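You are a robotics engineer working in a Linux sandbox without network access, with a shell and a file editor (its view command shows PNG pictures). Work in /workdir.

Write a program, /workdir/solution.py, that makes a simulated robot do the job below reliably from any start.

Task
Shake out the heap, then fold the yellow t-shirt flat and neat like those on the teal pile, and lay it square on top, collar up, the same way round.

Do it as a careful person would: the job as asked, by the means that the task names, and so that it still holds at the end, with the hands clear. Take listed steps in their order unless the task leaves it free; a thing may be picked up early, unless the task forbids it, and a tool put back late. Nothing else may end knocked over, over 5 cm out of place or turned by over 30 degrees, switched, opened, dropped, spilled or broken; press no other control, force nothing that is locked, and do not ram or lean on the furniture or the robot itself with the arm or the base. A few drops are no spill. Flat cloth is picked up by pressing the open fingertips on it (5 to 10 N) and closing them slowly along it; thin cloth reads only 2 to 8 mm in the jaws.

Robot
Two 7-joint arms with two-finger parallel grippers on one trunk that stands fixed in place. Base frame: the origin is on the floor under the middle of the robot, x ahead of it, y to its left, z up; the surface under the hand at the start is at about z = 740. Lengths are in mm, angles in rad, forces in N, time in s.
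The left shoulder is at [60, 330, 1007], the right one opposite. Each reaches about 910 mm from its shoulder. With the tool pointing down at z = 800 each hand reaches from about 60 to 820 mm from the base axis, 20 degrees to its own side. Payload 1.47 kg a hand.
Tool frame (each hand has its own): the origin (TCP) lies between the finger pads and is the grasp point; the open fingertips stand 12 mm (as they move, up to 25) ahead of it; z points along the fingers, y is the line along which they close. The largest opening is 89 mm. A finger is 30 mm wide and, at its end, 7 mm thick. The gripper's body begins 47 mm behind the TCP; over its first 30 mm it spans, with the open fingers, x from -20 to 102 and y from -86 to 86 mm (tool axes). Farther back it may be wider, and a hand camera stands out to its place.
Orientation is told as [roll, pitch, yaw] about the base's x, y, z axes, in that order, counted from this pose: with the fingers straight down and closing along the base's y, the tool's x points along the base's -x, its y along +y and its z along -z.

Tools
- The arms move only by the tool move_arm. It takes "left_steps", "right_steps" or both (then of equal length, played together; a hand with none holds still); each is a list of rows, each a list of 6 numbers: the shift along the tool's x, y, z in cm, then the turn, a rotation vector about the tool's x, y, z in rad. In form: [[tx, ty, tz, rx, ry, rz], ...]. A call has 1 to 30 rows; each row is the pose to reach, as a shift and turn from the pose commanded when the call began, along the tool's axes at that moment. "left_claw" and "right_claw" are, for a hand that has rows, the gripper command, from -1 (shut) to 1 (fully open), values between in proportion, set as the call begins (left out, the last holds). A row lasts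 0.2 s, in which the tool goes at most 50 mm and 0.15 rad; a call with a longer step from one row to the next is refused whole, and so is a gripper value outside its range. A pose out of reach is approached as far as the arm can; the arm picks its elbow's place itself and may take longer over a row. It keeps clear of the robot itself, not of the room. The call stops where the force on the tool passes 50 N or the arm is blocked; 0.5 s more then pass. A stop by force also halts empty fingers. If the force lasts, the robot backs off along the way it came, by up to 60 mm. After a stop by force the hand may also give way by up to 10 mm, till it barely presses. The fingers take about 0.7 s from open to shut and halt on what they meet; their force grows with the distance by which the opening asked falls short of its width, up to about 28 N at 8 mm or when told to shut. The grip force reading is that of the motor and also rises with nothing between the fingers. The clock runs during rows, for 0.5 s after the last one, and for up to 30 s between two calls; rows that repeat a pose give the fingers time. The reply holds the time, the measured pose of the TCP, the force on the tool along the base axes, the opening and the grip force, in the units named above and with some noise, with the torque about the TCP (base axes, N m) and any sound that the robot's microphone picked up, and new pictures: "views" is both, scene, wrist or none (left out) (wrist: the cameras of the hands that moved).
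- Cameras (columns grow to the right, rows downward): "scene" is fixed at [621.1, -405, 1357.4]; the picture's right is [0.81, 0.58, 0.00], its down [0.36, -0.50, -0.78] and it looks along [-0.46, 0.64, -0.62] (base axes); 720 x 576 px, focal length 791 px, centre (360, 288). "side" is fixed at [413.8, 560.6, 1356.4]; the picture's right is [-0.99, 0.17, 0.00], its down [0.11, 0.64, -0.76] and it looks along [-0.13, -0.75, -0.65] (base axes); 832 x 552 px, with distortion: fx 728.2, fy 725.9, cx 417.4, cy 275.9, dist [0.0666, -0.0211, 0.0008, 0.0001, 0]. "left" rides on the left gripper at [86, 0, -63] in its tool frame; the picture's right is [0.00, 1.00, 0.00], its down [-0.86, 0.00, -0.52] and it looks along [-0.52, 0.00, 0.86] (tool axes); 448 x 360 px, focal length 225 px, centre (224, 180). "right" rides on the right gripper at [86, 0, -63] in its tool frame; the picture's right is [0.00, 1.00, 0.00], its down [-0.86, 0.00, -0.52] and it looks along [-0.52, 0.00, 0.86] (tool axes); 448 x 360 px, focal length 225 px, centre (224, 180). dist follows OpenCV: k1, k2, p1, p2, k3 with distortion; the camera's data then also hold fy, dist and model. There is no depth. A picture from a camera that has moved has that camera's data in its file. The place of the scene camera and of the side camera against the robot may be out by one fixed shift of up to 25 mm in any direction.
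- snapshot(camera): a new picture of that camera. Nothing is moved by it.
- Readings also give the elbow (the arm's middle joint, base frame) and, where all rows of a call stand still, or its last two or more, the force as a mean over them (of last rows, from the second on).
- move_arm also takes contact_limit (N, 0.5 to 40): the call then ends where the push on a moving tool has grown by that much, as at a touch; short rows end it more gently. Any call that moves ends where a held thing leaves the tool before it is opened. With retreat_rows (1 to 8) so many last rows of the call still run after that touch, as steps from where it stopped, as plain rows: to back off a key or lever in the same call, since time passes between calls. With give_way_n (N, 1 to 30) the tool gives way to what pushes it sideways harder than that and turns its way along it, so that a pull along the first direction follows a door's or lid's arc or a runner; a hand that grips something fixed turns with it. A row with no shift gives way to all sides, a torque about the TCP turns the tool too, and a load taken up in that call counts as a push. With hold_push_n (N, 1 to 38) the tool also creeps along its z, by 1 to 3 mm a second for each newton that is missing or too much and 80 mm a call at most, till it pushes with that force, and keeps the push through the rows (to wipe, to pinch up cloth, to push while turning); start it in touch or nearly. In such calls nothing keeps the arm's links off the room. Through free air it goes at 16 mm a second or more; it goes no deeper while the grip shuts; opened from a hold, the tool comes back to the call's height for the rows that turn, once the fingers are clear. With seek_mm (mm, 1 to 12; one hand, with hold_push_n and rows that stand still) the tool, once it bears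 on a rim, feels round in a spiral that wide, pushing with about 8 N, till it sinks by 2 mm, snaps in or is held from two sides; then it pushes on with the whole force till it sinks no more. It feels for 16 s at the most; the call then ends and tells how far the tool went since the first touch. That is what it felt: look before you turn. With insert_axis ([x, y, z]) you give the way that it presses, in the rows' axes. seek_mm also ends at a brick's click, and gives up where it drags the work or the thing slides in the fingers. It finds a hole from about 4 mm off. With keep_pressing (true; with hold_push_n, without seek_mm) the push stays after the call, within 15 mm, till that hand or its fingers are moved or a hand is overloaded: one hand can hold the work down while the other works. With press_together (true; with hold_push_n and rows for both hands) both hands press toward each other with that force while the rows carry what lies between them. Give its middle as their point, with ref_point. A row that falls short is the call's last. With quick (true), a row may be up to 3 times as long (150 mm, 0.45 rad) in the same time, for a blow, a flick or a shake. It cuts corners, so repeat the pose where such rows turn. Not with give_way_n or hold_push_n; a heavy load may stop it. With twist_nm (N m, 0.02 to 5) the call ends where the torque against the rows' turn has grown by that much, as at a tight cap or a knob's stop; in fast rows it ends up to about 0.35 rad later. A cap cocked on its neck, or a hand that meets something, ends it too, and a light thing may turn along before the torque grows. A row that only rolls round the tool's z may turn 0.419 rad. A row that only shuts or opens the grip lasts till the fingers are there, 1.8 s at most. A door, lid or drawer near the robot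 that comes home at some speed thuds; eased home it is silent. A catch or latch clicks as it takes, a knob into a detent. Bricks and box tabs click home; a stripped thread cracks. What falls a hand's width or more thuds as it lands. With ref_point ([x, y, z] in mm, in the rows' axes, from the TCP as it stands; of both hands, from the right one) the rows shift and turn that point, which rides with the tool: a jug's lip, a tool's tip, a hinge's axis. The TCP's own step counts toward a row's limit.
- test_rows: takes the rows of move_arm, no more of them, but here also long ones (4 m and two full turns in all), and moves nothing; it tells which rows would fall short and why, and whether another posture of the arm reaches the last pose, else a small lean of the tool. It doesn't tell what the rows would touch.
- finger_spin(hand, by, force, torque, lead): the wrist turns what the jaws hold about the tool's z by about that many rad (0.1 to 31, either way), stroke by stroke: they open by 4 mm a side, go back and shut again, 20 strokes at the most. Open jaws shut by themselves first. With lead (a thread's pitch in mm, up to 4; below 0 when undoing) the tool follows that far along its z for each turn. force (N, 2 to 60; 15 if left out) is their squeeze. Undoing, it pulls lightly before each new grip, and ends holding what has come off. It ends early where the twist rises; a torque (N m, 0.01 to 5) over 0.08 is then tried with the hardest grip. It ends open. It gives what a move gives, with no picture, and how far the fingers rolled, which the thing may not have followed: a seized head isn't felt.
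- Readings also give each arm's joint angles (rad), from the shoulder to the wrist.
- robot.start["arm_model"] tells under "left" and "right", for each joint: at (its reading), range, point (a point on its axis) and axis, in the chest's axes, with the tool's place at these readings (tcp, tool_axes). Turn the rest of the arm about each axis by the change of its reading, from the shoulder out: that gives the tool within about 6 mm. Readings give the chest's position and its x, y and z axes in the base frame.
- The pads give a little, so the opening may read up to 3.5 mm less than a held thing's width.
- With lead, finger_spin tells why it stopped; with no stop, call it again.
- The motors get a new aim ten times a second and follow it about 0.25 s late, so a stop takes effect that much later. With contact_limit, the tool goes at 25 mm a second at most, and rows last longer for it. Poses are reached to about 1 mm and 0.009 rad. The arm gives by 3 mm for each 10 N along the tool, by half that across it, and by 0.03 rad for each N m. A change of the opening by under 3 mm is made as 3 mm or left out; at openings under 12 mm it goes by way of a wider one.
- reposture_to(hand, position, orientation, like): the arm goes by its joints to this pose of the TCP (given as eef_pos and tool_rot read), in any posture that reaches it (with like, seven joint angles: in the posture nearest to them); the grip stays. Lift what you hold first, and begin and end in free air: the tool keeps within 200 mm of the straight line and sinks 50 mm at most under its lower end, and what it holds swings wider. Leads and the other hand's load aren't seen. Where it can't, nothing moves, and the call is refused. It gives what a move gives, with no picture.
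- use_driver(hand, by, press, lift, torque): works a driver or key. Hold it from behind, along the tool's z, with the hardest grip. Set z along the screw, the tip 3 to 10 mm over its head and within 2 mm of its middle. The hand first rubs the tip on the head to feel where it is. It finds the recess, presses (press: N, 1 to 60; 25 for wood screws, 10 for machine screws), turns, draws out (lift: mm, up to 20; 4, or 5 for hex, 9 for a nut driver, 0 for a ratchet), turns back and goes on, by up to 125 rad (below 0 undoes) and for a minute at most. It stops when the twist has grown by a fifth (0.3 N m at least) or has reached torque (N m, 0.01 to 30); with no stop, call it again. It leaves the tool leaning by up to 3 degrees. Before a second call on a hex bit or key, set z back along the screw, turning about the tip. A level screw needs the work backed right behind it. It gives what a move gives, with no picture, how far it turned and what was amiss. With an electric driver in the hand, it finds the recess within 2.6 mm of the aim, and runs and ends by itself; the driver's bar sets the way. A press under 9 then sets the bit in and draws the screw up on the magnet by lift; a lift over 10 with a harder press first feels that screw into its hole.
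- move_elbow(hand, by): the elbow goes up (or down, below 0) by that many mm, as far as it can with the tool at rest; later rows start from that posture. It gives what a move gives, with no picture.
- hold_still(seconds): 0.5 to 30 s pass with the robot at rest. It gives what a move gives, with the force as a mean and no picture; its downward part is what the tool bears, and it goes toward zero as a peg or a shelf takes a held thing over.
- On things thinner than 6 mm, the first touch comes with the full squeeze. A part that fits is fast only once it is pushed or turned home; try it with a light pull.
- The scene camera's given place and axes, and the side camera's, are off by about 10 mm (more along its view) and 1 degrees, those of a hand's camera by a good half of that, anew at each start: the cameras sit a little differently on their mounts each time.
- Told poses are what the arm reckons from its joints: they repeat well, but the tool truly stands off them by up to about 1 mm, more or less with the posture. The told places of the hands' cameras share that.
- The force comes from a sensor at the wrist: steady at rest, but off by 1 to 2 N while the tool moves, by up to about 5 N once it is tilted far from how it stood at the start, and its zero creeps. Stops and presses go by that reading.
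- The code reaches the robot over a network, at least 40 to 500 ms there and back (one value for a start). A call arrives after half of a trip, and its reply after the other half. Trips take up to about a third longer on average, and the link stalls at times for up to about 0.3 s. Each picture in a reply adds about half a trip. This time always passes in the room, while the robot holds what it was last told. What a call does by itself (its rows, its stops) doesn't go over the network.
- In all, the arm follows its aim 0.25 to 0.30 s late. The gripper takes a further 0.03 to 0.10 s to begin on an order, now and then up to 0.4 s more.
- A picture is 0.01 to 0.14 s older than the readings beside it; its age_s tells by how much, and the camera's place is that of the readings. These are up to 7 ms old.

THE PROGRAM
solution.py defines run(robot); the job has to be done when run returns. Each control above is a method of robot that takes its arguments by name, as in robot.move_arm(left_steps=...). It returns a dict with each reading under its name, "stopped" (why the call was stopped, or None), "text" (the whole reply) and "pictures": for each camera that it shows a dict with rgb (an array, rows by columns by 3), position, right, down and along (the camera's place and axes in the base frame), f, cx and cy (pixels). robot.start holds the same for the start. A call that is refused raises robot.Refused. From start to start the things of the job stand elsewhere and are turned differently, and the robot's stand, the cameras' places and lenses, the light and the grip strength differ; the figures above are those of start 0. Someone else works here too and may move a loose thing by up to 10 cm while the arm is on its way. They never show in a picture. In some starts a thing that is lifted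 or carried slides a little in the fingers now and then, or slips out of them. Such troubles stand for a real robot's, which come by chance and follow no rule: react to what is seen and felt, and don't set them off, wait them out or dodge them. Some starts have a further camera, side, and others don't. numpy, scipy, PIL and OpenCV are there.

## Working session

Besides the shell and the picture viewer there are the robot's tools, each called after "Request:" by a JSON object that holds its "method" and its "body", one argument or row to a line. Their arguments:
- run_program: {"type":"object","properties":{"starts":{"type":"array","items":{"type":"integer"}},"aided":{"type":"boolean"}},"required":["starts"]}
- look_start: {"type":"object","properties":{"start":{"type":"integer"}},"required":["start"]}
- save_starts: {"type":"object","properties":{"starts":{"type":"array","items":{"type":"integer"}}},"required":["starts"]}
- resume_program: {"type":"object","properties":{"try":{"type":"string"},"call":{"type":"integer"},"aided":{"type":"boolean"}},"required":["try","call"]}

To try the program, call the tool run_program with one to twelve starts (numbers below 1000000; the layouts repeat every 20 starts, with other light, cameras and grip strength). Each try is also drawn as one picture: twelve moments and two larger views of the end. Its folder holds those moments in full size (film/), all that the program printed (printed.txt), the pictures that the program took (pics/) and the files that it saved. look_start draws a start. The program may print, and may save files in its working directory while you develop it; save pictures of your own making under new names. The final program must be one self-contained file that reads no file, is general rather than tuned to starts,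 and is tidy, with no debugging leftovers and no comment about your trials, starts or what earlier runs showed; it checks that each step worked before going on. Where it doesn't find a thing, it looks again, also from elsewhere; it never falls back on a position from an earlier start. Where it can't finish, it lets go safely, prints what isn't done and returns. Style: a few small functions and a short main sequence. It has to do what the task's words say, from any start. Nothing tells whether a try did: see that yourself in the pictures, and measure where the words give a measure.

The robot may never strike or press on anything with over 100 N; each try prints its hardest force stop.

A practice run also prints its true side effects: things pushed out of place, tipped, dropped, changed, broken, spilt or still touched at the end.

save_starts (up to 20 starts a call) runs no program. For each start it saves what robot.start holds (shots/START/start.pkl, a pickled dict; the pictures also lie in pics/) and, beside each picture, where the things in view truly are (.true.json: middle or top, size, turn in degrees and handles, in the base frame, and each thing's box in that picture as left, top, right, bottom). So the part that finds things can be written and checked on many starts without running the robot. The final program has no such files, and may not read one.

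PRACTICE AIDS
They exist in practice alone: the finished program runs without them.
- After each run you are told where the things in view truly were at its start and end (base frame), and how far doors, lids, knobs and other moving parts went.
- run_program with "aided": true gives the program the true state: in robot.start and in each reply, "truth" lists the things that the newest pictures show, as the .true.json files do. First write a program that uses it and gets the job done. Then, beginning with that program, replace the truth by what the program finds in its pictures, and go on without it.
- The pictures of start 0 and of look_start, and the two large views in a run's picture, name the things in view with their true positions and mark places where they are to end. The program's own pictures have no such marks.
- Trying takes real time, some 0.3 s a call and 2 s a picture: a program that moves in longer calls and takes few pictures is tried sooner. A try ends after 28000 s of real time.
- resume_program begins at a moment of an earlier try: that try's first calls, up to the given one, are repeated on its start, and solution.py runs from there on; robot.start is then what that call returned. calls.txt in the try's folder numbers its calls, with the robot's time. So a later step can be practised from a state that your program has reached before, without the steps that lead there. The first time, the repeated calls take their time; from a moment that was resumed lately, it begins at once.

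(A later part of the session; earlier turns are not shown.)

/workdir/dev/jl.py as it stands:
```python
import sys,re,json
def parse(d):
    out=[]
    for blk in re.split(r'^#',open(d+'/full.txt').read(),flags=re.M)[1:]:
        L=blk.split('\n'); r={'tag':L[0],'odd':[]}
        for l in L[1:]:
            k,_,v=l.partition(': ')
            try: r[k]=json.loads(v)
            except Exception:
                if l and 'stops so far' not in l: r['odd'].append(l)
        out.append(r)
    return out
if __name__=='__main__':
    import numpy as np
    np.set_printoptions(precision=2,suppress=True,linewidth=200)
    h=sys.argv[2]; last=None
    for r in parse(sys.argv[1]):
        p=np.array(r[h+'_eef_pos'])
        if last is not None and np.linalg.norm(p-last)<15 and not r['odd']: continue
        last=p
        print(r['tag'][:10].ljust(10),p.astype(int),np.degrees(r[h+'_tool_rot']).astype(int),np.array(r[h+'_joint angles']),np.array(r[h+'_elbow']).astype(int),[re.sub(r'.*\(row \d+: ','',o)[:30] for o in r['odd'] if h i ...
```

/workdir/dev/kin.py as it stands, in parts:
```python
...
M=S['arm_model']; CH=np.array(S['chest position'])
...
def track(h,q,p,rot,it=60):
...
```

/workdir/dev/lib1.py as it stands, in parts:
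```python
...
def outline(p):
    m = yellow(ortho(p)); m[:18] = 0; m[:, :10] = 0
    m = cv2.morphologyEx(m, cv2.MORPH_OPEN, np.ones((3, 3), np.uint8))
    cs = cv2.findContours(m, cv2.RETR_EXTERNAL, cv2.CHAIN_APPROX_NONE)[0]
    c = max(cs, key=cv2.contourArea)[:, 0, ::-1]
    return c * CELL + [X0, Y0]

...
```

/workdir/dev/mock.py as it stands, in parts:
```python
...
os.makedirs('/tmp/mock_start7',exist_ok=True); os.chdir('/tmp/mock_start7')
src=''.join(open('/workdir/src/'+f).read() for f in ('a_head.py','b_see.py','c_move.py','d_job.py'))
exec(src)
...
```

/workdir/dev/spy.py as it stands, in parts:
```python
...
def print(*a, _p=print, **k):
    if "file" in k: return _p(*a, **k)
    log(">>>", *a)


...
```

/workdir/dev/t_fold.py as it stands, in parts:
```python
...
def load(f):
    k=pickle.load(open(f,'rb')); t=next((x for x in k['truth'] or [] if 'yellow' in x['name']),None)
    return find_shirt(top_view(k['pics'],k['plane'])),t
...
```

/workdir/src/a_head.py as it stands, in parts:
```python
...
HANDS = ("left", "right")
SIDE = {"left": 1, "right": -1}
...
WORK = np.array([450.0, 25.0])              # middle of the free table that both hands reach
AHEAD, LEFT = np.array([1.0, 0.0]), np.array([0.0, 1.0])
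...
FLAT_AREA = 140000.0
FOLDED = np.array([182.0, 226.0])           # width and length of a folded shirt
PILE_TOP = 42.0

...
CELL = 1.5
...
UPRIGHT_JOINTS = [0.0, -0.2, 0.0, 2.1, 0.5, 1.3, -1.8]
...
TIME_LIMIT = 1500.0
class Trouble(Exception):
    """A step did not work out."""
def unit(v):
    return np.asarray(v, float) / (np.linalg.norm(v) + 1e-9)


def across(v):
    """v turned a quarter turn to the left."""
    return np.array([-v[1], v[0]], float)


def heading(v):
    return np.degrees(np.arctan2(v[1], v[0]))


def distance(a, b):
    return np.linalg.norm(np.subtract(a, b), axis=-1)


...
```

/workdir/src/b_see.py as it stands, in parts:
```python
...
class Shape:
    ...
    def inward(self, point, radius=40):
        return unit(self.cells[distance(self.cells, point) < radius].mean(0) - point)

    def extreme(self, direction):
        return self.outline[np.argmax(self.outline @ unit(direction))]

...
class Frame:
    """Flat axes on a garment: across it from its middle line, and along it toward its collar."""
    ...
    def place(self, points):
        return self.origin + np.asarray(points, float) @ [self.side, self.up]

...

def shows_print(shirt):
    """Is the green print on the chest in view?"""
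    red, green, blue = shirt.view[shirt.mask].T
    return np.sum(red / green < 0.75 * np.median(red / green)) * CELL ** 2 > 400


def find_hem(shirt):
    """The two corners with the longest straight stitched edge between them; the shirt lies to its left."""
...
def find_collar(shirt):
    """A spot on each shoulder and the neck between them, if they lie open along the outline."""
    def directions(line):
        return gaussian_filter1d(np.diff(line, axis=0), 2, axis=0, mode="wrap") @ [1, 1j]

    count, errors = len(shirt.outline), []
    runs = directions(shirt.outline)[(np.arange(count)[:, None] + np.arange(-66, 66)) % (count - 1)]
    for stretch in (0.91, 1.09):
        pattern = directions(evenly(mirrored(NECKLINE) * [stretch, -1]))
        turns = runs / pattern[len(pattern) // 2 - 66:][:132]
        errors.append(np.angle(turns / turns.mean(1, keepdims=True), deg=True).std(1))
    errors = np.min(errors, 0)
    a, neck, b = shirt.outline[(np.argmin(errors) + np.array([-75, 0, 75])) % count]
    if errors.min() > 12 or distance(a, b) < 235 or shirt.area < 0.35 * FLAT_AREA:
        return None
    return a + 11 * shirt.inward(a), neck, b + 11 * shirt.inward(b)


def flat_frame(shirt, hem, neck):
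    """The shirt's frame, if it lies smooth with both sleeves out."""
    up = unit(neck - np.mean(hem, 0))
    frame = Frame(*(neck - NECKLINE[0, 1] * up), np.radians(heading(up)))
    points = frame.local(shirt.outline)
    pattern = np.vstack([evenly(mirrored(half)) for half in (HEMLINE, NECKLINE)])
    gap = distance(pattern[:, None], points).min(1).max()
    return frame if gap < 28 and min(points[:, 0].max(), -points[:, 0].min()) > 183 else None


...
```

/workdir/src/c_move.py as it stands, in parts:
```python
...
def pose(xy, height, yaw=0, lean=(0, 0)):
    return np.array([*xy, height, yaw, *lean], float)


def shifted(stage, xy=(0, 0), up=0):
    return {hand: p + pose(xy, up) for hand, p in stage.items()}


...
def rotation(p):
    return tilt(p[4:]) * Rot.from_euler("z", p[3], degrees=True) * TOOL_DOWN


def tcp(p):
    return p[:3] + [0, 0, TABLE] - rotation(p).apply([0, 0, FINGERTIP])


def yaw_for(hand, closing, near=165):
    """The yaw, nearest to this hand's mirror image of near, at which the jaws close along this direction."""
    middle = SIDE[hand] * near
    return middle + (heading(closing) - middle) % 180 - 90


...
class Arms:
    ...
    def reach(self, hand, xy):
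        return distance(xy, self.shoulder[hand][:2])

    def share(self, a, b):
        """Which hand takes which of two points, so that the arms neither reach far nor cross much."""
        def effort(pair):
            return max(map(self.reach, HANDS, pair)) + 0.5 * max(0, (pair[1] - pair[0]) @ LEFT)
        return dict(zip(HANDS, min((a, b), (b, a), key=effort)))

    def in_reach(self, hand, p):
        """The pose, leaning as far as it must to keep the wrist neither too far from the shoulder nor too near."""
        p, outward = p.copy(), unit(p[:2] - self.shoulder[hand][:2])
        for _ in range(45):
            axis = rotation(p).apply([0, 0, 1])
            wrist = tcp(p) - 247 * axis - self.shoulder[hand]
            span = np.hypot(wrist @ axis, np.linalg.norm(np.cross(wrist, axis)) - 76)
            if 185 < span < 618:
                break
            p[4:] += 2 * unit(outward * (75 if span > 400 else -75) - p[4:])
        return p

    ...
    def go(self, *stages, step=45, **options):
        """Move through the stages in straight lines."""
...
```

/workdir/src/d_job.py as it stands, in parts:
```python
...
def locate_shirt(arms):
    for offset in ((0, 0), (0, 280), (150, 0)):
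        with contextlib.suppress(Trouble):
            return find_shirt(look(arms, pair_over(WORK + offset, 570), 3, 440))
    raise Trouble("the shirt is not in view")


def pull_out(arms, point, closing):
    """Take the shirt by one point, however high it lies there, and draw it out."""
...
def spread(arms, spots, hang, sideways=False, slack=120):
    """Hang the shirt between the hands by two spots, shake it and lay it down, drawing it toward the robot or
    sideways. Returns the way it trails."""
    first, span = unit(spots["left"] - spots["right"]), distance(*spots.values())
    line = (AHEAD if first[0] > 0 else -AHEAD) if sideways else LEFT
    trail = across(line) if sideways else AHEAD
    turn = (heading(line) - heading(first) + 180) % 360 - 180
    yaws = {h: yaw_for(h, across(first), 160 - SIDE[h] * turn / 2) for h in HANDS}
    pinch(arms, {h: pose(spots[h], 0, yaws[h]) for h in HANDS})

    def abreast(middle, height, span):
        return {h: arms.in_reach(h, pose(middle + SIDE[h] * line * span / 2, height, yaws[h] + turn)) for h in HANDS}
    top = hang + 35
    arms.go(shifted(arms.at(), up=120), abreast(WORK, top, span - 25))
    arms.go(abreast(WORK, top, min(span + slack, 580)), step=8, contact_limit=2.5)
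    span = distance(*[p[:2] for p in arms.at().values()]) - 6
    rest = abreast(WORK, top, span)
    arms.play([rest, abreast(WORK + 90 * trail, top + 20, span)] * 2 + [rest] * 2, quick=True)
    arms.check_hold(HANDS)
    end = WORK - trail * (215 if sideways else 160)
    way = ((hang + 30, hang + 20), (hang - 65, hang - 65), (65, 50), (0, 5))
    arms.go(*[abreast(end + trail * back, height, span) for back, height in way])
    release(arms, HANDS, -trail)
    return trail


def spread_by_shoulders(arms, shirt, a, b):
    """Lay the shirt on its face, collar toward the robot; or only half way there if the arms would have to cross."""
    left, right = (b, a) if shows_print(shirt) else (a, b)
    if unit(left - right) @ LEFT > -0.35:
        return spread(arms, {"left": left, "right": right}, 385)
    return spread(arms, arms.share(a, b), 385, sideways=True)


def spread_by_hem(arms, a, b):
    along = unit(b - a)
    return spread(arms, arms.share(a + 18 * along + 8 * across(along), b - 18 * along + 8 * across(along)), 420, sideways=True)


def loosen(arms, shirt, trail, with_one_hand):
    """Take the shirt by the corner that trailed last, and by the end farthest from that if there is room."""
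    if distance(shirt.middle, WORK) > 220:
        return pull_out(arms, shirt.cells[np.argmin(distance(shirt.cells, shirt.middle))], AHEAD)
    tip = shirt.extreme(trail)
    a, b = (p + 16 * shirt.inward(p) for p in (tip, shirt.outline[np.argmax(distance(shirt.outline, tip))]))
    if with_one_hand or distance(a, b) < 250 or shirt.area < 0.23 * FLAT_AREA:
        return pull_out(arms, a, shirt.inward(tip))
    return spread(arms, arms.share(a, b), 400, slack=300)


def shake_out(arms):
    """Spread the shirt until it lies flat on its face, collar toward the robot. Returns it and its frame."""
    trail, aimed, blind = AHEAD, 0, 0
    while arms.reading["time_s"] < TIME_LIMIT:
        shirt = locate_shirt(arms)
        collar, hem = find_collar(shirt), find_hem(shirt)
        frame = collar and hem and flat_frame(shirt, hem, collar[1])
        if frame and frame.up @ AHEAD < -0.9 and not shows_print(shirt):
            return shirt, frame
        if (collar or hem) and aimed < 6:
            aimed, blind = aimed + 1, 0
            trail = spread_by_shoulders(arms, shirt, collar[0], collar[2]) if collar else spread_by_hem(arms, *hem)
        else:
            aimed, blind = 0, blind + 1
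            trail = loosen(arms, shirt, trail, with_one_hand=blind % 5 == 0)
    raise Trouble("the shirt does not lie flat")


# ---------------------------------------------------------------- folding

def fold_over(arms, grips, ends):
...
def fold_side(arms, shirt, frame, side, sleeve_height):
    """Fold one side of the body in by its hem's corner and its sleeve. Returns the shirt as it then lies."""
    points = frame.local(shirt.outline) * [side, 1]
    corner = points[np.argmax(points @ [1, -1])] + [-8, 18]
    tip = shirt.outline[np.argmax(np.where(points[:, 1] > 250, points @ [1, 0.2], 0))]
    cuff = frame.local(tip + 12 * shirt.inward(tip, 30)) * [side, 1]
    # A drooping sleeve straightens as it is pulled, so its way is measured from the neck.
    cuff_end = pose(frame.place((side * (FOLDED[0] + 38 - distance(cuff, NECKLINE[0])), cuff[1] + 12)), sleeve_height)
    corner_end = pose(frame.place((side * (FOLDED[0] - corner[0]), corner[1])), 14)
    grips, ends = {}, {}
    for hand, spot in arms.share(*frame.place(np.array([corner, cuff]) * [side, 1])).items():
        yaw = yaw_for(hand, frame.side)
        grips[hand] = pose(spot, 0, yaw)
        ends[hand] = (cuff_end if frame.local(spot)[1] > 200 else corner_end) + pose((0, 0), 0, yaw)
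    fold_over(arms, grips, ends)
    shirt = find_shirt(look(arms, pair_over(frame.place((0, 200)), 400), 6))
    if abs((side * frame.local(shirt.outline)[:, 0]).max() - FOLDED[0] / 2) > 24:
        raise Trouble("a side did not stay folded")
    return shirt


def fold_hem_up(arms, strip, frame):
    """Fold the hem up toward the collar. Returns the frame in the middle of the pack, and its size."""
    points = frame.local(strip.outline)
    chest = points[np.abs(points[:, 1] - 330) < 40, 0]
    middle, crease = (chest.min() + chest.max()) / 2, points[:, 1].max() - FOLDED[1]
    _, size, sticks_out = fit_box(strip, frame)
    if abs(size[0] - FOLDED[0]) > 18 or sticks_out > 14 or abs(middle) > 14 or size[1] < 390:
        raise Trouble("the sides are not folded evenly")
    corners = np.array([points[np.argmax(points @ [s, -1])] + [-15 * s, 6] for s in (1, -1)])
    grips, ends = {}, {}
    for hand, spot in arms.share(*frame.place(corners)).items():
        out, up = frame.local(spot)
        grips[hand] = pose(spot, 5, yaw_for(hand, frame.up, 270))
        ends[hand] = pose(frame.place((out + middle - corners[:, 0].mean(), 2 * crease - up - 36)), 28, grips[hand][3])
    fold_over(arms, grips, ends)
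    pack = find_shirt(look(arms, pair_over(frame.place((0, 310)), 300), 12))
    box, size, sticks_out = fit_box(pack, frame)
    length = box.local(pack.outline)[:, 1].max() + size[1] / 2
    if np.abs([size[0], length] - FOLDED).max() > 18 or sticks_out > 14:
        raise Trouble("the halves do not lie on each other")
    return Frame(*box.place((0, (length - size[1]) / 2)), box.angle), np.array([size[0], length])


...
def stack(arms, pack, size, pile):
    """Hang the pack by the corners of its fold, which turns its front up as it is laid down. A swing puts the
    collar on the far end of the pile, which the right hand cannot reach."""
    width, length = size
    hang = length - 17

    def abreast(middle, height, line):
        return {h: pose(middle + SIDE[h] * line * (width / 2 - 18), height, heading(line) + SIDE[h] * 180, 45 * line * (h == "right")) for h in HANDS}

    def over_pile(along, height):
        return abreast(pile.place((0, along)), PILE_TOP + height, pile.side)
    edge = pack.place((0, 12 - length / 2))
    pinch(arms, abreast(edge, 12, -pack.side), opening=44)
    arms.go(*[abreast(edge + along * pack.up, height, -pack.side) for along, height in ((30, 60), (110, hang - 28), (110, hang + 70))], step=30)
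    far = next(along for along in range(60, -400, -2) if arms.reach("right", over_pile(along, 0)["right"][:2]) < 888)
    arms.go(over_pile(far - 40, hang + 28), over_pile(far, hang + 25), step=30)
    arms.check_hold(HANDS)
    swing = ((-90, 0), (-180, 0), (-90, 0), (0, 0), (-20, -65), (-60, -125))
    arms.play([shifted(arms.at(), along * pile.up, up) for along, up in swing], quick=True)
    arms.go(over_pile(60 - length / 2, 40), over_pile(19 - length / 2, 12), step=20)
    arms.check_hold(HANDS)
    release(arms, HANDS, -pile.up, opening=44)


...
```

```bash
cd /workdir/dev; cat t_fold.py; python3 t_fold.py 015; python3 kv.py 015 side 6 300
```

```text
from ds import *
import re
def load(f):
    k=pickle.load(open(f,'rb')); t=next((x for x in k['truth'] or [] if 'yellow' in x['name']),None)
    return find_shirt(top_view(k['pics'],k['plane'])),t
for d in sorted(glob.glob(f'/workdir/runs/{sys.argv[1]}_*')):
    fs=sorted(glob.glob(d+'/k*.pkl')); log=open(d+'/log.txt').read()
    for i,f in enumerate(fs):
        if 'side' not in f: continue
        n=int(os.path.basename(f)[1:4]); m=int(os.path.basename(fs[i-1])[1:4])
        a,ta=load(fs[i-1]); b,tb=load(f)
        if 'open' in fs[i-1]:
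            side=1; hm=np.mean(ta['own_corners'][:2],0)[:2]; up=unit(np.array(ta['neck'][:2])-hm); F=Frame(*hm,np.arctan2(up[1],up[0]))
        else: side=-1
        rows=[(int(r[0]),r[1],np.array(r[2].split(),float),np.array(r[3].split(),float)) for r in re.findall(r'#(\d+) (\S+) t=.*? l:\[(.*?)\].*? r:\[(.*?)\]',log) if m<int(r[0])<n]
        g=[r for r in rows if r[1].endswith('pinch')][-1]; e=[r for r in rows if r[1].endswith('fold_over')][-1]
        L=lambda p:F.local(np.array(p)[...,:2])*[side,1]
        h=2 if L(g[2])[1]>L(g[3])[1] else 3
        P=L(b.outline); edge=lambda u0,u1:P[(P[:,1]>u0)&(P[:,1]<u1),0].max()
        G,E=L(g[h]),L(e[h]); G2,E2=L(g[5-h]),L(e[5-h])
        dd=distance(G,(150,383))
        print(d.split('start')[-1],n,'grip',G.round(),'end',E.round(),'d %.0f'%dd,'edge sh %.0f %.0f mid %.0f'%(edge(355,375),edge(300,340),edge(150,250)),'mirror %.0f geo %.0f'%((G[0]+E[0])/2,(150+dd*.89+E[0])/2),'| hem mirror %.0f edge %.0f'%((G2[0]+E2[0])/2,edge(10,50)),'neck',L(tb['neck']).round())
24 103 grip [198. 303.] end [ -6. 315.] d 93 edge sh 85 86 mid 89 mirror 96 geo 113 | hem mirror 93 edge 92 neck [  2. 417.]
24 113 grip [226. 312.] end [-31. 325.] d 104 edge sh 92 90 mid 87 mirror 98 geo 106 | hem mirror 88 edge 80 neck [  7. 415.]
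25 182 grip [237. 332.] end [-28. 349.] d 101 edge sh 101 99 mid 95 mirror 104 geo 106 | hem mirror 88 edge 89 neck [  9. 421.]
25 192 grip [231. 311.] end [-40. 322.] d 109 edge sh 97 98 mid 96 mirror 95 geo 103 | hem mirror 94 edge 97 neck [  1. 418.]
27 67 grip [202. 311.] end [  6. 320.] d 89 edge sh 98 99 mid 95 mirror 104 geo 117 | hem mirror 100 edge 80 neck [  4. 395.]
27 76 grip [185. 311.] end [ 14. 330.] d 80 edge sh 94 93 mid 89 mirror 100 geo 117 | hem mirror 81 edge 79 neck [  2. 393.]
27 189 grip [233. 322.] end [-29. 339.] d 103 edge sh 100 97 mid 91 mirror 102 geo 106 | hem mirror 88 edge 84 neck [  8. 422.]
27 199 grip [231. 323.] end [-30. 336.] d 100 edge sh 98 97 mid 93 mirror 100 geo 105 | hem mirror 93 edge 92 neck [  2. 421.]
28 103 grip [182. 334.] end [ 26. 348.] d 59 edge sh 93 94 mid 91 mirror 104 geo 114 | hem mirror 89 edge 79 neck [  3. 402.]
28 112 grip [208. 300.] end [-12. 311.] d 101 edge sh 93 94 mid 95 mirror 98 geo 114 | hem mirror 93 edge 91 neck [ -2. 400.]
29 92 grip [234. 326.] end [-39. 340.] d 102 edge sh 92 90 mid 87 mirror 98 geo 101 | hem mirror 85 edge 81 neck [  7. 420.]
29 102 grip [203. 298.] end [ -8. 311.] d 100 edge sh 92 92 mid 91 mirror 97 geo 115 | hem mirror 96 edge 99 neck [  5. 417.]
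30 147 grip [232. 312.] end [-31. 326.] d 108 edge sh 99 99 mid 96 mirror 101 geo 108 | hem mirror 92 edge 91 neck [  6. 420.]
30 156 grip [196. 286.] end [-18. 302.] d 108 edge sh 86 82 mid 80 mirror 89 geo 114 | hem mirror 90 edge 86 neck [  2. 418.]
31 65 grip [231. 302.] end [-29. 316.] d 115 edge sh 97 98 mid 93 mirror 101 geo 111 | hem mirror 91 edge 87 neck [  6. 407.]
31 74 grip [196. 270.] end [-14. 283.] d 122 edge sh 87 88 mid 85 mirror 91 geo 123 | hem mirror 91 edge 87 neck [  3. 407.]
32 171 grip [191. 286.] end [  1. 303.] d 106 edge sh 95 96 mid 99 mirror 96 geo 122 | hem mirror 88 edge 90 neck [  1. 403.]
32 180 grip [191. 322.] end [ 11. 334.] d 73 edge sh 89 90 mid 92 mirror 101 geo 113 | hem mirror 94 edge 88 neck [  6. 401.]
35 169 grip [232. 334.] end [-29. 345.] d 96 edge sh 94 94 mid 93 mirror 102 geo 103 | hem mirror 92 edge 88 neck [  6. 419.]
35 178 grip [220. 310.] end [-23. 326.] d 101 edge sh 91 92 mid 87 mirror 98 geo 108 | hem mirror 89 edge 88 neck [  2. 417.]
36 138 grip [184. 273.] end [ -3. 291.] d 115 edge sh 92 89 mid 85 mirror 91 geo 125 | hem mirror 93 edge 87 neck [  4. 423.]
36 148 grip [228. 325.] end [-41. 334.] d 97 edge sh 83 85 mid 84 mirror 94 geo 98 | hem mirror 89 edge 78 neck [  4. 420.]
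38 92 grip [221. 314.] end [-14. 328.] d 99 edge sh 103 102 mid 107 mirror 104 geo 112 | hem mirror 96 edge 102 neck [  3. 413.]
38 102 grip [223. 316.] end [-34. 328.] d 99 edge sh 84 83 mid 83 mirror 94 geo 102 | hem mirror 85 edge 82 neck [  4. 412.]
39 166 grip [194. 313.] end [ -3. 324.] d 83 edge sh 91 92 mid 93 mirror 96 geo 110 | hem mirror 93 edge 94 neck [  5. 421.]
39 175 grip [197. 283.] end [-16. 299.] d 111 edge sh 88 87 mid 85 mirror 90 geo 116 | hem mirror 88 edge 90 neck [ -0. 417.]
```

View /workdir/view/a.jpg

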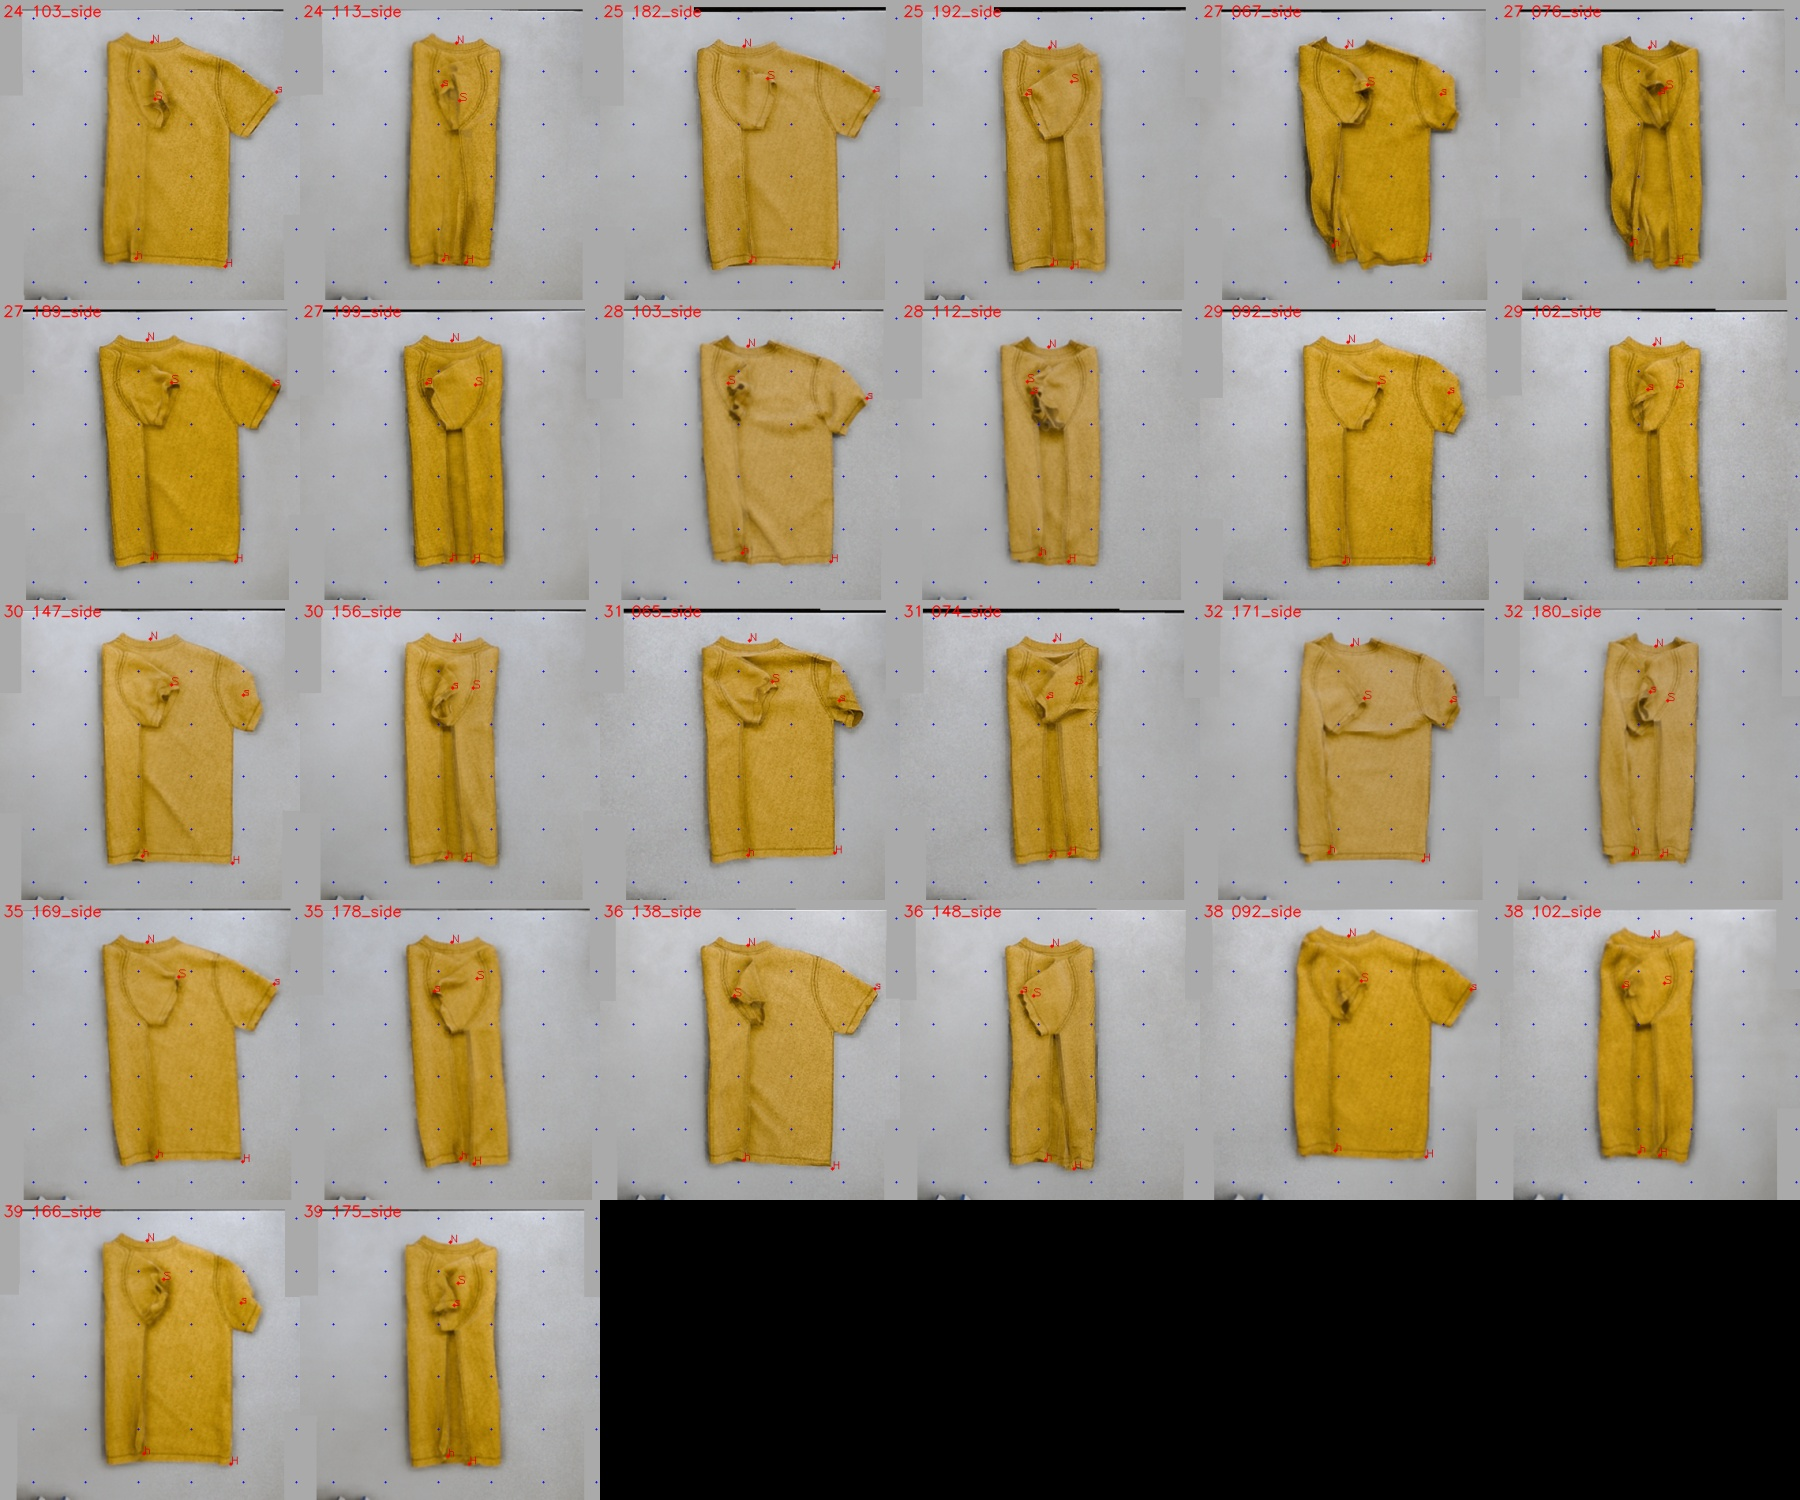

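```bash
cd /workdir/dev; python3 - <<'E'
from jl import *
import numpy as np
np.set_printoptions(precision=2,suppress=True,linewidth=200)
for d in ['014_start17']+['015_start%d'%s for s in (28,29,30,31,32,38)]:
    R=parse('/workdir/runs/'+d); i=[k for k,r in enumerate(R) if r['tag'].endswith(' stack')][1]
    print(d,'dt',round(R[i+1]['time_s']-R[i]['time_s'],1))
    for r in R[i:i+2]: print('   ',np.array(r['left_joint angles']),np.array(r['right_joint angles']),np.degrees(r['right_tool_rot']).round())
from kin import *
print(M['left']['range'])
E
```

```text
014_start17 dt 2.3
    [-0.35  0.15 -0.24  1.66  0.04  1.33  0.71] [ 1.12  0.92 -0.02  1.01  0.38  0.23 -0.51] [  10.   57. -100.]
    [-0.17  0.12 -0.51  2.08  0.07  0.96  0.59] [ 1.2   1.05  0.02  1.13  0.4  -0.06 -0.52] [ 10.  58. -99.]
015_start28 dt 2.1
    [-0.39 -0.09 -0.21  1.94 -0.02  1.29  1.3 ] [ 1.01  0.94  0.17  1.02  0.46  0.1  -1.32] [ 52.  44. -48.]
    [-0.42 -0.18 -0.23  2.4  -0.05  0.92  1.29] [ 0.85  1.03  0.53  1.35  0.44 -0.31 -1.54] [ 51.  44. -48.]
015_start29 dt 2.1
    [-0.4  -0.18 -0.21  2.02 -0.04  1.29  1.4 ] [ 1.02  0.94  0.17  0.99  0.44  0.15 -1.37] [ 52.  41. -44.]
    [-0.43 -0.29 -0.22  2.48 -0.08  0.94  1.41] [ 0.85  1.    0.55  1.36  0.47 -0.27 -1.64] [ 52.  41. -44.]
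015_start30 dt 2.7
    [-0.3   0.02 -0.13  1.81  0.01  1.31  0.82] [ 0.94  0.75  0.16  1.13  0.11  0.5  -0.31] [  -0.   45. -109.]
    [-0.34 -0.02 -0.17  2.23  0.    0.94  0.74] [ 1.05  0.84  0.12  1.35  0.12  0.18 -0.27] [  -0.   45. -109.]
015_start31 dt 2.8
    [-0.35  0.02 -0.13  1.79  0.01  1.33  1.15] [ 0.91  0.86  0.18  1.02  0.41  0.38 -0.98] [ 23.  51. -76.]
    [-0.37 -0.06 -0.16  2.25 -0.01  0.95  1.1 ] [ 0.86  0.9   0.38  1.36  0.47 -0.   -1.14] [ 23.  51. -76.]
015_start32 dt 2.9
    [-0.39  0.05 -0.17  1.77  0.01  1.31  0.97] [ 1.02  0.93  0.11  1.    0.41  0.2  -0.85] [ 27.  56. -78.]
    [-0.34 -0.01 -0.29  2.2  -0.01  0.95  0.91] [ 1.02  1.02  0.28  1.23  0.46 -0.15 -0.99] [ 28.  56. -78.]
015_start38 dt 4.1
    [-0.32 -0.03 -0.36  1.87 -0.01  1.3   0.77] [ 1.18  0.94  0.02  1.01  0.42  0.12 -0.66] [ 20.  60. -85.]
    [ 0.75 -0.55 -1.41  2.23 -0.61  1.09  1.13] [ 1.22  1.07  0.12  1.14  0.42 -0.17 -0.69] [ 20.  60. -85.]
[[-3.05433, 3.05433], [-2.02458, 2.05949], [-3.05433, 3.05433], [-0.05236, 3.15905], [-3.05433, 3.05433], [-1.65806, 3.10669], [-3.05433, 3.05433]]
```

```bash
cd /workdir/dev; python3 - <<'E'
import kin
exec(''.join(open('/workdir/src/'+f).read() for f in ('a_head.py','b_see.py','c_move.py')))
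np.set_printoptions(precision=2,suppress=True,linewidth=200)
class A(Arms):
    def __init__(s): s.shoulder={'left':np.array([60,330,1007.]),'right':np.array([60,-330,1007.])}
arms=A()
import json
piles=[]
for s in range(20):
    t=max([t for c in ('scene','side','left','right') if __import__('os').path.exists(f'/workdir/shots/{s}/pics/000_{c}.true.json') for t in json.load(open(f'/workdir/shots/{s}/pics/000_{c}.true.json'))['things'] if 'teal' in t['name']] or [None],key=lambda t:t and t['centre'][2])
    if t: piles.append((s,t['centre'][0],t['centre'][1],t['yaw']+90))
piles+=[(38,425,555,-7),(29,428,520,25),(99,438,557,25),(98,376,479,-18)]
for s,x,y,a in piles:
    pile=Frame(x,y,np.radians(a)); width=182
    def over(along,height): return {h: pose(pile.place((SIDE[h]*(width/2-14),along)),PILE_TOP+height,heading(pile.side)-180*(h=='right'),-SIDE[h]*45*pile.side) for h in HANDS}
    far=next(al for al in range(60,-400,-2) if arms.reach('right',over(al,0)['right'][:2])<888)
    st={h:arms.in_reach(h,p) for h,p in over(far,235).items()}
    out=[]
    for h in HANDS:
        q=np.array(UPRIGHT_JOINTS if h=='left' else [1,.9,.1,1,.4,.3,-.8]); 
        if h=='left': q=np.array([0.5,.3,0,1.5,0,1,-1.5])
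        Q=[]
        for al,up in ((0,0),(-90,0),(-180,0),(-90,0),(0,0),(-20,-65),(-60,-125)):
            p=st[h]+pose(al*pile.up,up); q,e,er=kin.track(h,q,tcp(p),rotation(p),100); Q.append(q)
        Q=np.array(Q); out+=[h[0],st[h][4:].round(),'j2',Q[:,1].min().round(2),'j6',Q[:,5].min().round(2),'dq',np.abs(np.diff(Q,axis=0)).max().round(2),'e',round(e)]
    print(s,x,y,a,'far',far,*out)
E
```

```text
0 425.0 508.0 -10.0 far 60 l [ -6. -43.] j2 0.33 j6 1.83 dq 0.34 e 0 r [14. 49.] j2 0.65 j6 0.08 dq 0.23 e 0
1 416.0 542.0 -6.0 far 58 l [ -2. -42.] j2 0.35 j6 1.82 dq 0.34 e 0 r [22. 58.] j2 0.76 j6 -0.2 dq 0.3 e 0
2 380.0 544.0 -15.0 far 60 l [ -9. -40.] j2 0.38 j6 1.81 dq 0.27 e 0 r [15. 48.] j2 0.8 j6 0.12 dq 0.2 e 0
5 380.0 536.0 -8.0 far 60 l [ -6. -45.] j2 0.37 j6 1.89 dq 0.3 e 0 r [14. 51.] j2 0.69 j6 0.03 dq 0.24 e 0
6 432.0 484.0 18.0 far 60 l [ 14. -43.] j2 -0.31 j6 1.66 dq 0.39 e 0 r [21. 57.] j2 0.46 j6 -0.23 dq 0.48 e 0
7 401.0 538.0 9.0 far 36 l [  7. -44.] j2 0.16 j6 1.87 dq 0.29 e 0 r [19. 59.] j2 0.59 j6 -0.24 dq 0.38 e 0
8 437.0 517.0 20.0 far 18 l [ 15. -42.] j2 -0.47 j6 1.69 dq 0.59 e 0 r [21. 59.] j2 0.48 j6 -0.28 dq 0.48 e 0
10 427.0 480.0 -18.0 far 60 l [-12. -41.] j2 0.36 j6 1.85 dq 0.32 e 0 r [14. 43.] j2 0.64 j6 0.19 dq 0.21 e 0
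11 438.0 480.0 3.0 far 60 l [  2. -45.] j2 0.08 j6 1.72 dq 0.33 e 0 r [12. 52.] j2 0.48 j6 0.04 dq 0.38 e 0
12 423.0 522.0 -1.0 far 60 l [ -1. -45.] j2 0.28 j6 1.84 dq 0.36 e 0 r [20. 56.] j2 0.64 j6 -0.15 dq 0.31 e 0
13 430.0 481.0 20.0 far 60 l [ 15. -42.] j2 -0.39 j6 1.64 dq 0.41 e 0 r [22. 58.] j2 0.45 j6 -0.25 dq 0.49 e 0
16 420.0 537.0 3.0 far 36 l [  2. -45.] j2 0.27 j6 1.87 dq 0.32 e 0 r [20. 58.] j2 0.64 j6 -0.21 dq 0.34 e 0
17 422.0 544.0 -15.0 far 60 l [ -4. -35.] j2 0.35 j6 1.71 dq 0.29 e 0 r [21. 54.] j2 0.84 j6 -0.05 dq 0.24 e 0
18 431.0 557.0 -7.0 far 0 l [ -3. -41.] j2 0.36 j6 1.82 dq 0.29 e 0 r [20. 58.] j2 0.82 j6 -0.17 dq 0.29 e 0
19 436.0 479.0 20.0 far 60 l [ 15. -42.] j2 -0.38 j6 1.63 dq 0.41 e 0 r [22. 57.] j2 0.45 j6 -0.24 dq 0.5 e 0
38 425 555 -7 far 14 l [ -3. -41.] j2 0.39 j6 1.85 dq 0.3 e 0 r [20. 58.] j2 0.81 j6 -0.17 dq 0.29 e 0
29 428 520 25 far 12 l [ 19. -41.] j2 -0.48 j6 1.56 dq 0.43 e 0 r [19. 59.] j2 0.44 j6 -0.26 dq 0.51 e 0
99 438 557 25 far -36 l [ 19. -41.] j2 -0.56 j6 1.69 dq 0.62 e 0 r [16. 60.] j2 0.46 j6 -0.25 dq 0.5 e 0
98 376 479 -18 far 60 l [-14. -43.] j2 0.28 j6 1.83 dq 0.23 e 0 r [14. 43.] j2 0.57 j6 0.11 dq 0.22 e 0
```

```bash
cd /workdir/dev; cat > t_j2.py <<'E'
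exec(''.join(open('/workdir/src/'+f).read() for f in ('a_head.py','b_see.py','c_move.py')))
np.set_printoptions(precision=2,suppress=True,linewidth=200)
class A(Arms):
    def __init__(s): s.shoulder={'left':np.array([60,330,1007.]),'right':np.array([60,-330,1007.])}
arms=A()
def j2(h,p):
    ax=rotation(p).apply([0,0,1]); w=tcp(p)-247*ax-arms.shoulder[h]
    c=w-76*unit(w-(w@ax)*ax)
    for _ in range(6):
        d=np.linalg.norm(c); r=np.hypot(*c[:2]); ph=np.arctan2(c[2],r); al=np.arccos(np.clip((297.7**2+d*d-351.2**2)/(2*297.7*d),-1,1))
        el=297.7*np.r_[np.cos(ph+al)*unit(c[:2]),np.sin(ph+al)]; f=w-el
        c=w-76*unit(f-(f@ax)*ax)
    return np.pi/2-ph-al-np.radians(10.2)
piles=[(17,422,544,-15),(28,433,516,19),(29,428,520,25),(30,425,482,-18),(31,436,480,3),(32,420,523,-2),(38,425,555,-7),(2,380,544,-15),(19,436,479,20),(99,438,557,25),(98,376,479,-18),(97,376,479,25)]
for s,x,y,a in piles:
    pile=Frame(x,y,np.radians(a)); width=182; out=[]
    for roll,pitch in ((0,0),(0,35),(45,0),(60,0),(45,20)):
        def over(along,height): return {h: pose(pile.place((SIDE[h]*(width/2-14),along)),PILE_TOP+height,heading(pile.side)-180*(h=='right'),-roll*pile.side+pitch*pile.up) for h in HANDS}
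        far=next(al for al in range(60,-400,-2) if arms.reach('right',over(al,0)['right'][:2])<888)
        p=arms.in_reach('left',over(far,235)['left'])
        J=[j2('left',p+pose(al*pile.up,up)) for al,up in ((0,0),(-180,0),(-60,-125))]
        out+=[(roll,pitch),np.array(J)]
    print(s,a,far,*out)
E
python3 t_j2.py
```

```text
17 -15 60 (0, 0) [ 0.13 -0.22  0.08] (0, 35) [-0.14 -0.33 -0.06] (45, 0) [0.6  0.29 0.51] (60, 0) [0.61 0.33 0.54] (45, 20) [0.61 0.41 0.59]
28 19 24 (0, 0) [-0.08 -0.66 -0.17] (0, 35) [-0.5  -1.19 -0.49] (45, 0) [ 0.26 -0.16  0.23] (60, 0) [0.41 0.02 0.42] (45, 20) [ 0.03 -0.33  0.07]
29 25 12 (0, 0) [-0.15 -0.76 -0.25] (0, 35) [-0.59 -1.38 -0.6 ] (45, 0) [ 0.15 -0.29  0.13] (60, 0) [ 0.29 -0.1   0.32] (45, 20) [-0.08 -0.47 -0.04]
30 -18 60 (0, 0) [ 0.04 -0.34 -0.01] (0, 35) [-0.25 -0.48 -0.18] (45, 0) [0.65 0.31 0.56] (60, 0) [0.69 0.38 0.62] (45, 20) [0.45 0.25 0.46]
31 3 60 (0, 0) [ 0.03 -0.49 -0.05] (0, 35) [-0.35 -0.87 -0.32] (45, 0) [0.47 0.06 0.41] (60, 0) [0.64 0.25 0.6 ] (45, 20) [ 0.23 -0.09  0.25]
32 -2 60 (0, 0) [ 0.07 -0.38 -0.  ] (0, 35) [-0.27 -0.63 -0.22] (45, 0) [0.63 0.24 0.54] (60, 0) [0.73 0.35 0.65] (45, 20) [0.37 0.11 0.39]
38 -7 14 (0, 0) [ 0.04 -0.32 -0.01] (0, 35) [-0.24 -0.44 -0.16] (45, 0) [0.62 0.31 0.54] (60, 0) [0.67 0.38 0.6 ] (45, 20) [0.47 0.28 0.48]
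2 -15 60 (0, 0) [ 0.01 -0.3  -0.02] (0, 35) [-0.24 -0.37 -0.14] (45, 0) [0.63 0.35 0.55] (60, 0) [0.65 0.4  0.59] (45, 20) [0.49 0.35 0.52]
19 20 60 (0, 0) [-0.02 -0.63 -0.12] (0, 35) [-0.45 -1.23 -0.43] (45, 0) [ 0.25 -0.22  0.21] (60, 0) [ 0.38 -0.04  0.39] (45, 20) [ 0.01 -0.42  0.04]
99 25 -36 (0, 0) [-0.2  -0.79 -0.29] (0, 35) [-0.64 -1.33 -0.67] (45, 0) [ 0.15 -0.25  0.13] (60, 0) [ 0.3  -0.06  0.33] (45, 20) [-0.07 -0.41 -0.02]
98 -18 60 (0, 0) [-0.11 -0.46 -0.15] (0, 35) [-0.39 -0.55 -0.3 ] (45, 0) [0.5  0.24 0.46] (60, 0) [0.73 0.46 0.7 ] (45, 20) [0.32 0.17 0.36]
97 25 60 (0, 0) [-0.21 -0.83 -0.32] (0, 35) [-0.68 -1.47 -0.72] (45, 0) [ 0.08 -0.37  0.06] (60, 0) [ 0.22 -0.17  0.25] (45, 20) [-0.15 -0.55 -0.11]
```

```bash
cd /workdir; python3 - <<'E'
import re
def sub(f,a,b):
    s=open(f).read(); assert s.count(a)==1,(f,a,s.count(a)); open(f,'w').write(s.replace(a,b))
A,B,C,D=['src/'+f for f in ('a_head.py','b_see.py','c_move.py','d_job.py')]
sub(A,"FOLDED = np.array([182.0, 226.0])           # width and length of a folded shirt\n",
"FOLDED = np.array([184.0, 226.0])           # width and length of a folded shirt\nPACK = FOLDED - [0, 12]                     # the same on the table: picking it up by its fold lengthens it\n")
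sub(B,"np.array([-75, 0, 75])","np.array([-70, 0, 70])")
sub(B,"errors.min() > 12 or distance(a, b) < 235","errors.min() > 11.2 or distance(a, b) < 220")
sub(B,"    return frame if gap < 28 and min(points[:, 0].max(), -points[:, 0].min()) > 183 else None",
"    sleeves = min(points[:, 0].max(), -points[:, 0].min())\n    return frame if gap < 28 and sleeves > 183 and distance(*hem) > 290 else None")
sub(B,'''def shows_print(shirt):
    """Is the green print on the chest in view?"""
    red, green, blue = shirt.view[shirt.mask].T
    return np.sum(red / green < 0.75 * np.median(red / green)) * CELL ** 2 > 400
''','''def find_print(shirt):
    """The middle of the green print on the chest, if it is in view."""
    red, green, blue = shirt.view[shirt.mask].T
    cells = shirt.cells[red / green < 0.75 * np.median(red / green)]
    return tuple(cells.mean(0)) if len(cells) * CELL ** 2 > 400 else None
''')
sub(C,"+ 0.5 * max(0, (pair[1] - pair[0]) @ LEFT)","+ max(0, (pair[1] - pair[0]) @ LEFT)")
sub(C,"def in_reach(self, hand, p):","def in_reach(self, hand, p, limit=618):")
sub(C,"if 185 < span < 618:","if 185 < span < limit:")
s=open(D).read().replace("shows_print","find_print")
open(D,'w').write(s)
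sub(D,'''    end = WORK - trail * (215 if sideways else 160)
    way = ((hang + 30, hang + 20), (hang - 65, hang - 65), (65, 50), (0, 5))
    arms.go(*[abreast(end + trail * back, height, span) for back, height in way])
''','''    end = WORK - trail * (235 if sideways else 160)
    with contextlib.suppress(Trouble):      # the arms may stop short of each other here, which does no harm
        arms.go(abreast(end + trail * (hang + 30), hang + 20, span))
    arms.go(*[abreast(end + trail * back, height, span) for back, height in ((hang - 65, hang - 65), (65, 50), (0, 5))])
''')
a=s.index('def loosen'); b=s.index('# ---------------------------------------------------------------- folding')
s=open(D).read(); a=s.index('def loosen'); b=s.index('# ---------------------------------------------------------------- folding')
s=s[:a]+'''def loosen(arms, shirt, trail, with_one_hand):
    """Take the shirt by the corner that trailed last, and by the end farthest from that if there is room."""
    if distance(shirt.middle, WORK) > 220:
        return pull_out(arms, shirt.cells[np.argmin(distance(shirt.cells, shirt.middle))], AHEAD)
    tip = shirt.extreme(across(trail) if with_one_hand else trail)
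    a, b = (p + 16 * shirt.inward(p) for p in (tip, shirt.outline[np.argmax(distance(shirt.outline, tip))]))
    if with_one_hand or distance(a, b) < 250 or shirt.area < 0.23 * FLAT_AREA:
        return pull_out(arms, a, shirt.inward(tip))
    return spread(arms, arms.share(a, b), 400, slack=300)


def shake_out(arms):
    """Spread the shirt until it lies flat on its face, collar toward the robot. Returns it and its frame."""
    trail, holds = AHEAD, []
    while arms.reading["time_s"] < TIME_LIMIT:
        shirt = locate_shirt(arms)
        collar, hem = find_collar(shirt), find_hem(shirt)
        frame = collar and hem and flat_frame(shirt, hem, collar[1])
        if frame and frame.up @ AHEAD < -0.9 and not find_print(shirt):
            return shirt, frame
        stuck = len(holds) > (12 if shirt.area > 0.9 * FLAT_AREA else 7)
        if collar and holds[-4:] != ["shoulders"] * 4:
            trail, holds = spread_by_shoulders(arms, shirt, collar[0], collar[2]), holds + ["shoulders"]
        elif hem and holds[-1:] != ["hem"] and not stuck:
            trail, holds = spread_by_hem(arms, *hem), holds + ["hem"]
        else:
            trail, holds = loosen(arms, shirt, trail, stuck), [] if stuck else holds + ["ends"]
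    raise Trouble("the shirt does not lie flat")


'''+s[b:]
open(D,'w').write(s)
sub(D,"(side * (FOLDED[0] - corner[0]), corner[1])","(side * (FOLDED[0] + 6 - corner[0]), corner[1])")
sub(D,"FOLDED[0] + 38 - distance","FOLDED[0] + 37 - distance")
sub(D,"points[:, 1].max() - FOLDED[1]\n","points[:, 1].max() - PACK[1]\n")
sub(D,'''    if abs(size[0] - FOLDED[0]) > 18 or sticks_out > 14 or abs(middle) > 14 or size[1] < 390:
        raise Trouble("the sides are not folded evenly")
    corners = np.array([points[np.argmax(points @ [s, -1])] + [-15 * s, 6] for s in (1, -1)])
''','''    corners = np.array([points[np.argmax(points @ [s, -1])] + [-15 * s, 6] for s in (1, -1)])
    if abs(size[0] - FOLDED[0]) > 18 or sticks_out > 14 or abs(middle) > 14 or size[1] < 390 or distance(*corners) < 120:
        raise Trouble("the sides are not folded evenly")
''')
sub(D,'''        grips[hand] = pose(spot, 5, yaw_for(hand, frame.up, 270))
        ends[hand] = pose(frame.place((out + middle - corners[:, 0].mean(), 2 * crease - up - 36)), 28, grips[hand][3])
''','''        attitude = yaw_for(hand, frame.up, 270), -8 * SIDE[hand] * LEFT
        grips[hand] = pose(spot, 5, *attitude)
        ends[hand] = pose(frame.place((out + middle - corners[:, 0].mean(), 2 * crease - up - 36)), 28, *attitude)
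''')
sub(D,"np.abs([size[0], length] - FOLDED).max() > 18","np.abs([size[0], length] - PACK).max() > 18")
sub(D,"hang = length - 17","hang = length - 12")
sub(D,'''    arms.go(over_pile(far - 40, hang + 28), over_pile(far, hang + 25), step=30)
''','''    top = over_pile(far, hang + 25)
    top["left"] = arms.in_reach("left", top["left"], 435)       # keeps its shoulder off the dead point, where it is slow
    arms.go(shifted(top, -40 * pile.up), top, step=30)
''')
sub(D,"arms.go(over_pile(60 - length / 2, 40), over_pile(19 - length / 2, 12), step=20)","arms.go(over_pile(70 - FOLDED[1] / 2, 40), over_pile(33 - FOLDED[1] / 2, 13), step=20)")
E
sed -n '/^def stack/,$p' src/d_job.py; sed -n '/def in_reach/,/return p/p' src/c_move.py
```

```text
def stack(arms, pack, size, pile):
    """Hang the pack by the corners of its fold, which turns its front up as it is laid down. A swing puts the
    collar on the far end of the pile, which the right hand cannot reach."""
    width, length = size
    hang = length - 12

    def abreast(middle, height, line):
        return {h: pose(middle + SIDE[h] * line * (width / 2 - 18), height, heading(line) + SIDE[h] * 180, 45 * line * (h == "right")) for h in HANDS}

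    def over_pile(along, height):
        return abreast(pile.place((0, along)), PILE_TOP + height, pile.side)
    edge = pack.place((0, 12 - length / 2))
    pinch(arms, abreast(edge, 12, -pack.side), opening=44)
    arms.go(*[abreast(edge + along * pack.up, height, -pack.side) for along, height in ((30, 60), (110, hang - 28), (110, hang + 70))], step=30)
    far = next(along for along in range(60, -400, -2) if arms.reach("right", over_pile(along, 0)["right"][:2]) < 888)
    top = over_pile(far, hang + 25)
    top["left"] = arms.in_reach("left", top["left"], 435)       # keeps its shoulder off the dead point, where it is slow
    arms.go(shifted(top, -40 * pile.up), top, step=30)
    arms.check_hold(HANDS)
    swing = ((-90, 0), (-180, 0), (-90, 0), (0, 0), (-20, -65), (-60, -125))
    arms.play([shifted(arms.at(), along * pile.up, up) for along, up in swing], quick=True)
    arms.go(over_pile(70 - FOLDED[1] / 2, 40), over_pile(33 - FOLDED[1] / 2, 13), step=20)
    arms.check_hold(HANDS)
    release(arms, HANDS, -pile.up, opening=44)


def check_stack(arms, pile):
    pack = find_shirt(look_at_pile(arms, pile.origin, PILE_TOP + 12))
    points = pile.local(pack.outline)
    edges = np.abs([points.max(0), -points.min(0)] - FOLDED / 2).max()
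    if edges > 22 or fit_box(pack, pile)[2] > 14 or not find_print(pack):
        raise Trouble("the shirt does not lie square on the pile")


def run(robot):
    arms = Arms(robot)
    while arms.reading["time_s"] < TIME_LIMIT:
        try:
            pack, size = fold(arms, *shake_out(arms))
            pile = locate_pile(arms)
            stack(arms, pack, size, pile)
            check_stack(arms, pile)
            print("The shirt lies folded on the pile.")
            return
        except Trouble as trouble:
            print("Starting over:", trouble)
            let_go(arms)
    print("Not done: the shirt does not lie neatly folded on the pile.")
    def in_reach(self, hand, p, limit=618):
        """The pose, leaning as far as it must to keep the wrist neither too far from the shoulder nor too near."""
        p, outward = p.copy(), unit(p[:2] - self.shoulder[hand][:2])
        for _ in range(45):
            axis = rotation(p).apply([0, 0, 1])
            wrist = tcp(p) - 247 * axis - self.shoulder[hand]
            span = np.hypot(wrist @ axis, np.linalg.norm(np.cross(wrist, axis)) - 76)
            if 185 < span < limit:
                break
            p[4:] += 2 * unit(outward * (75 if span > 400 else -75) - p[4:])
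        return p
```

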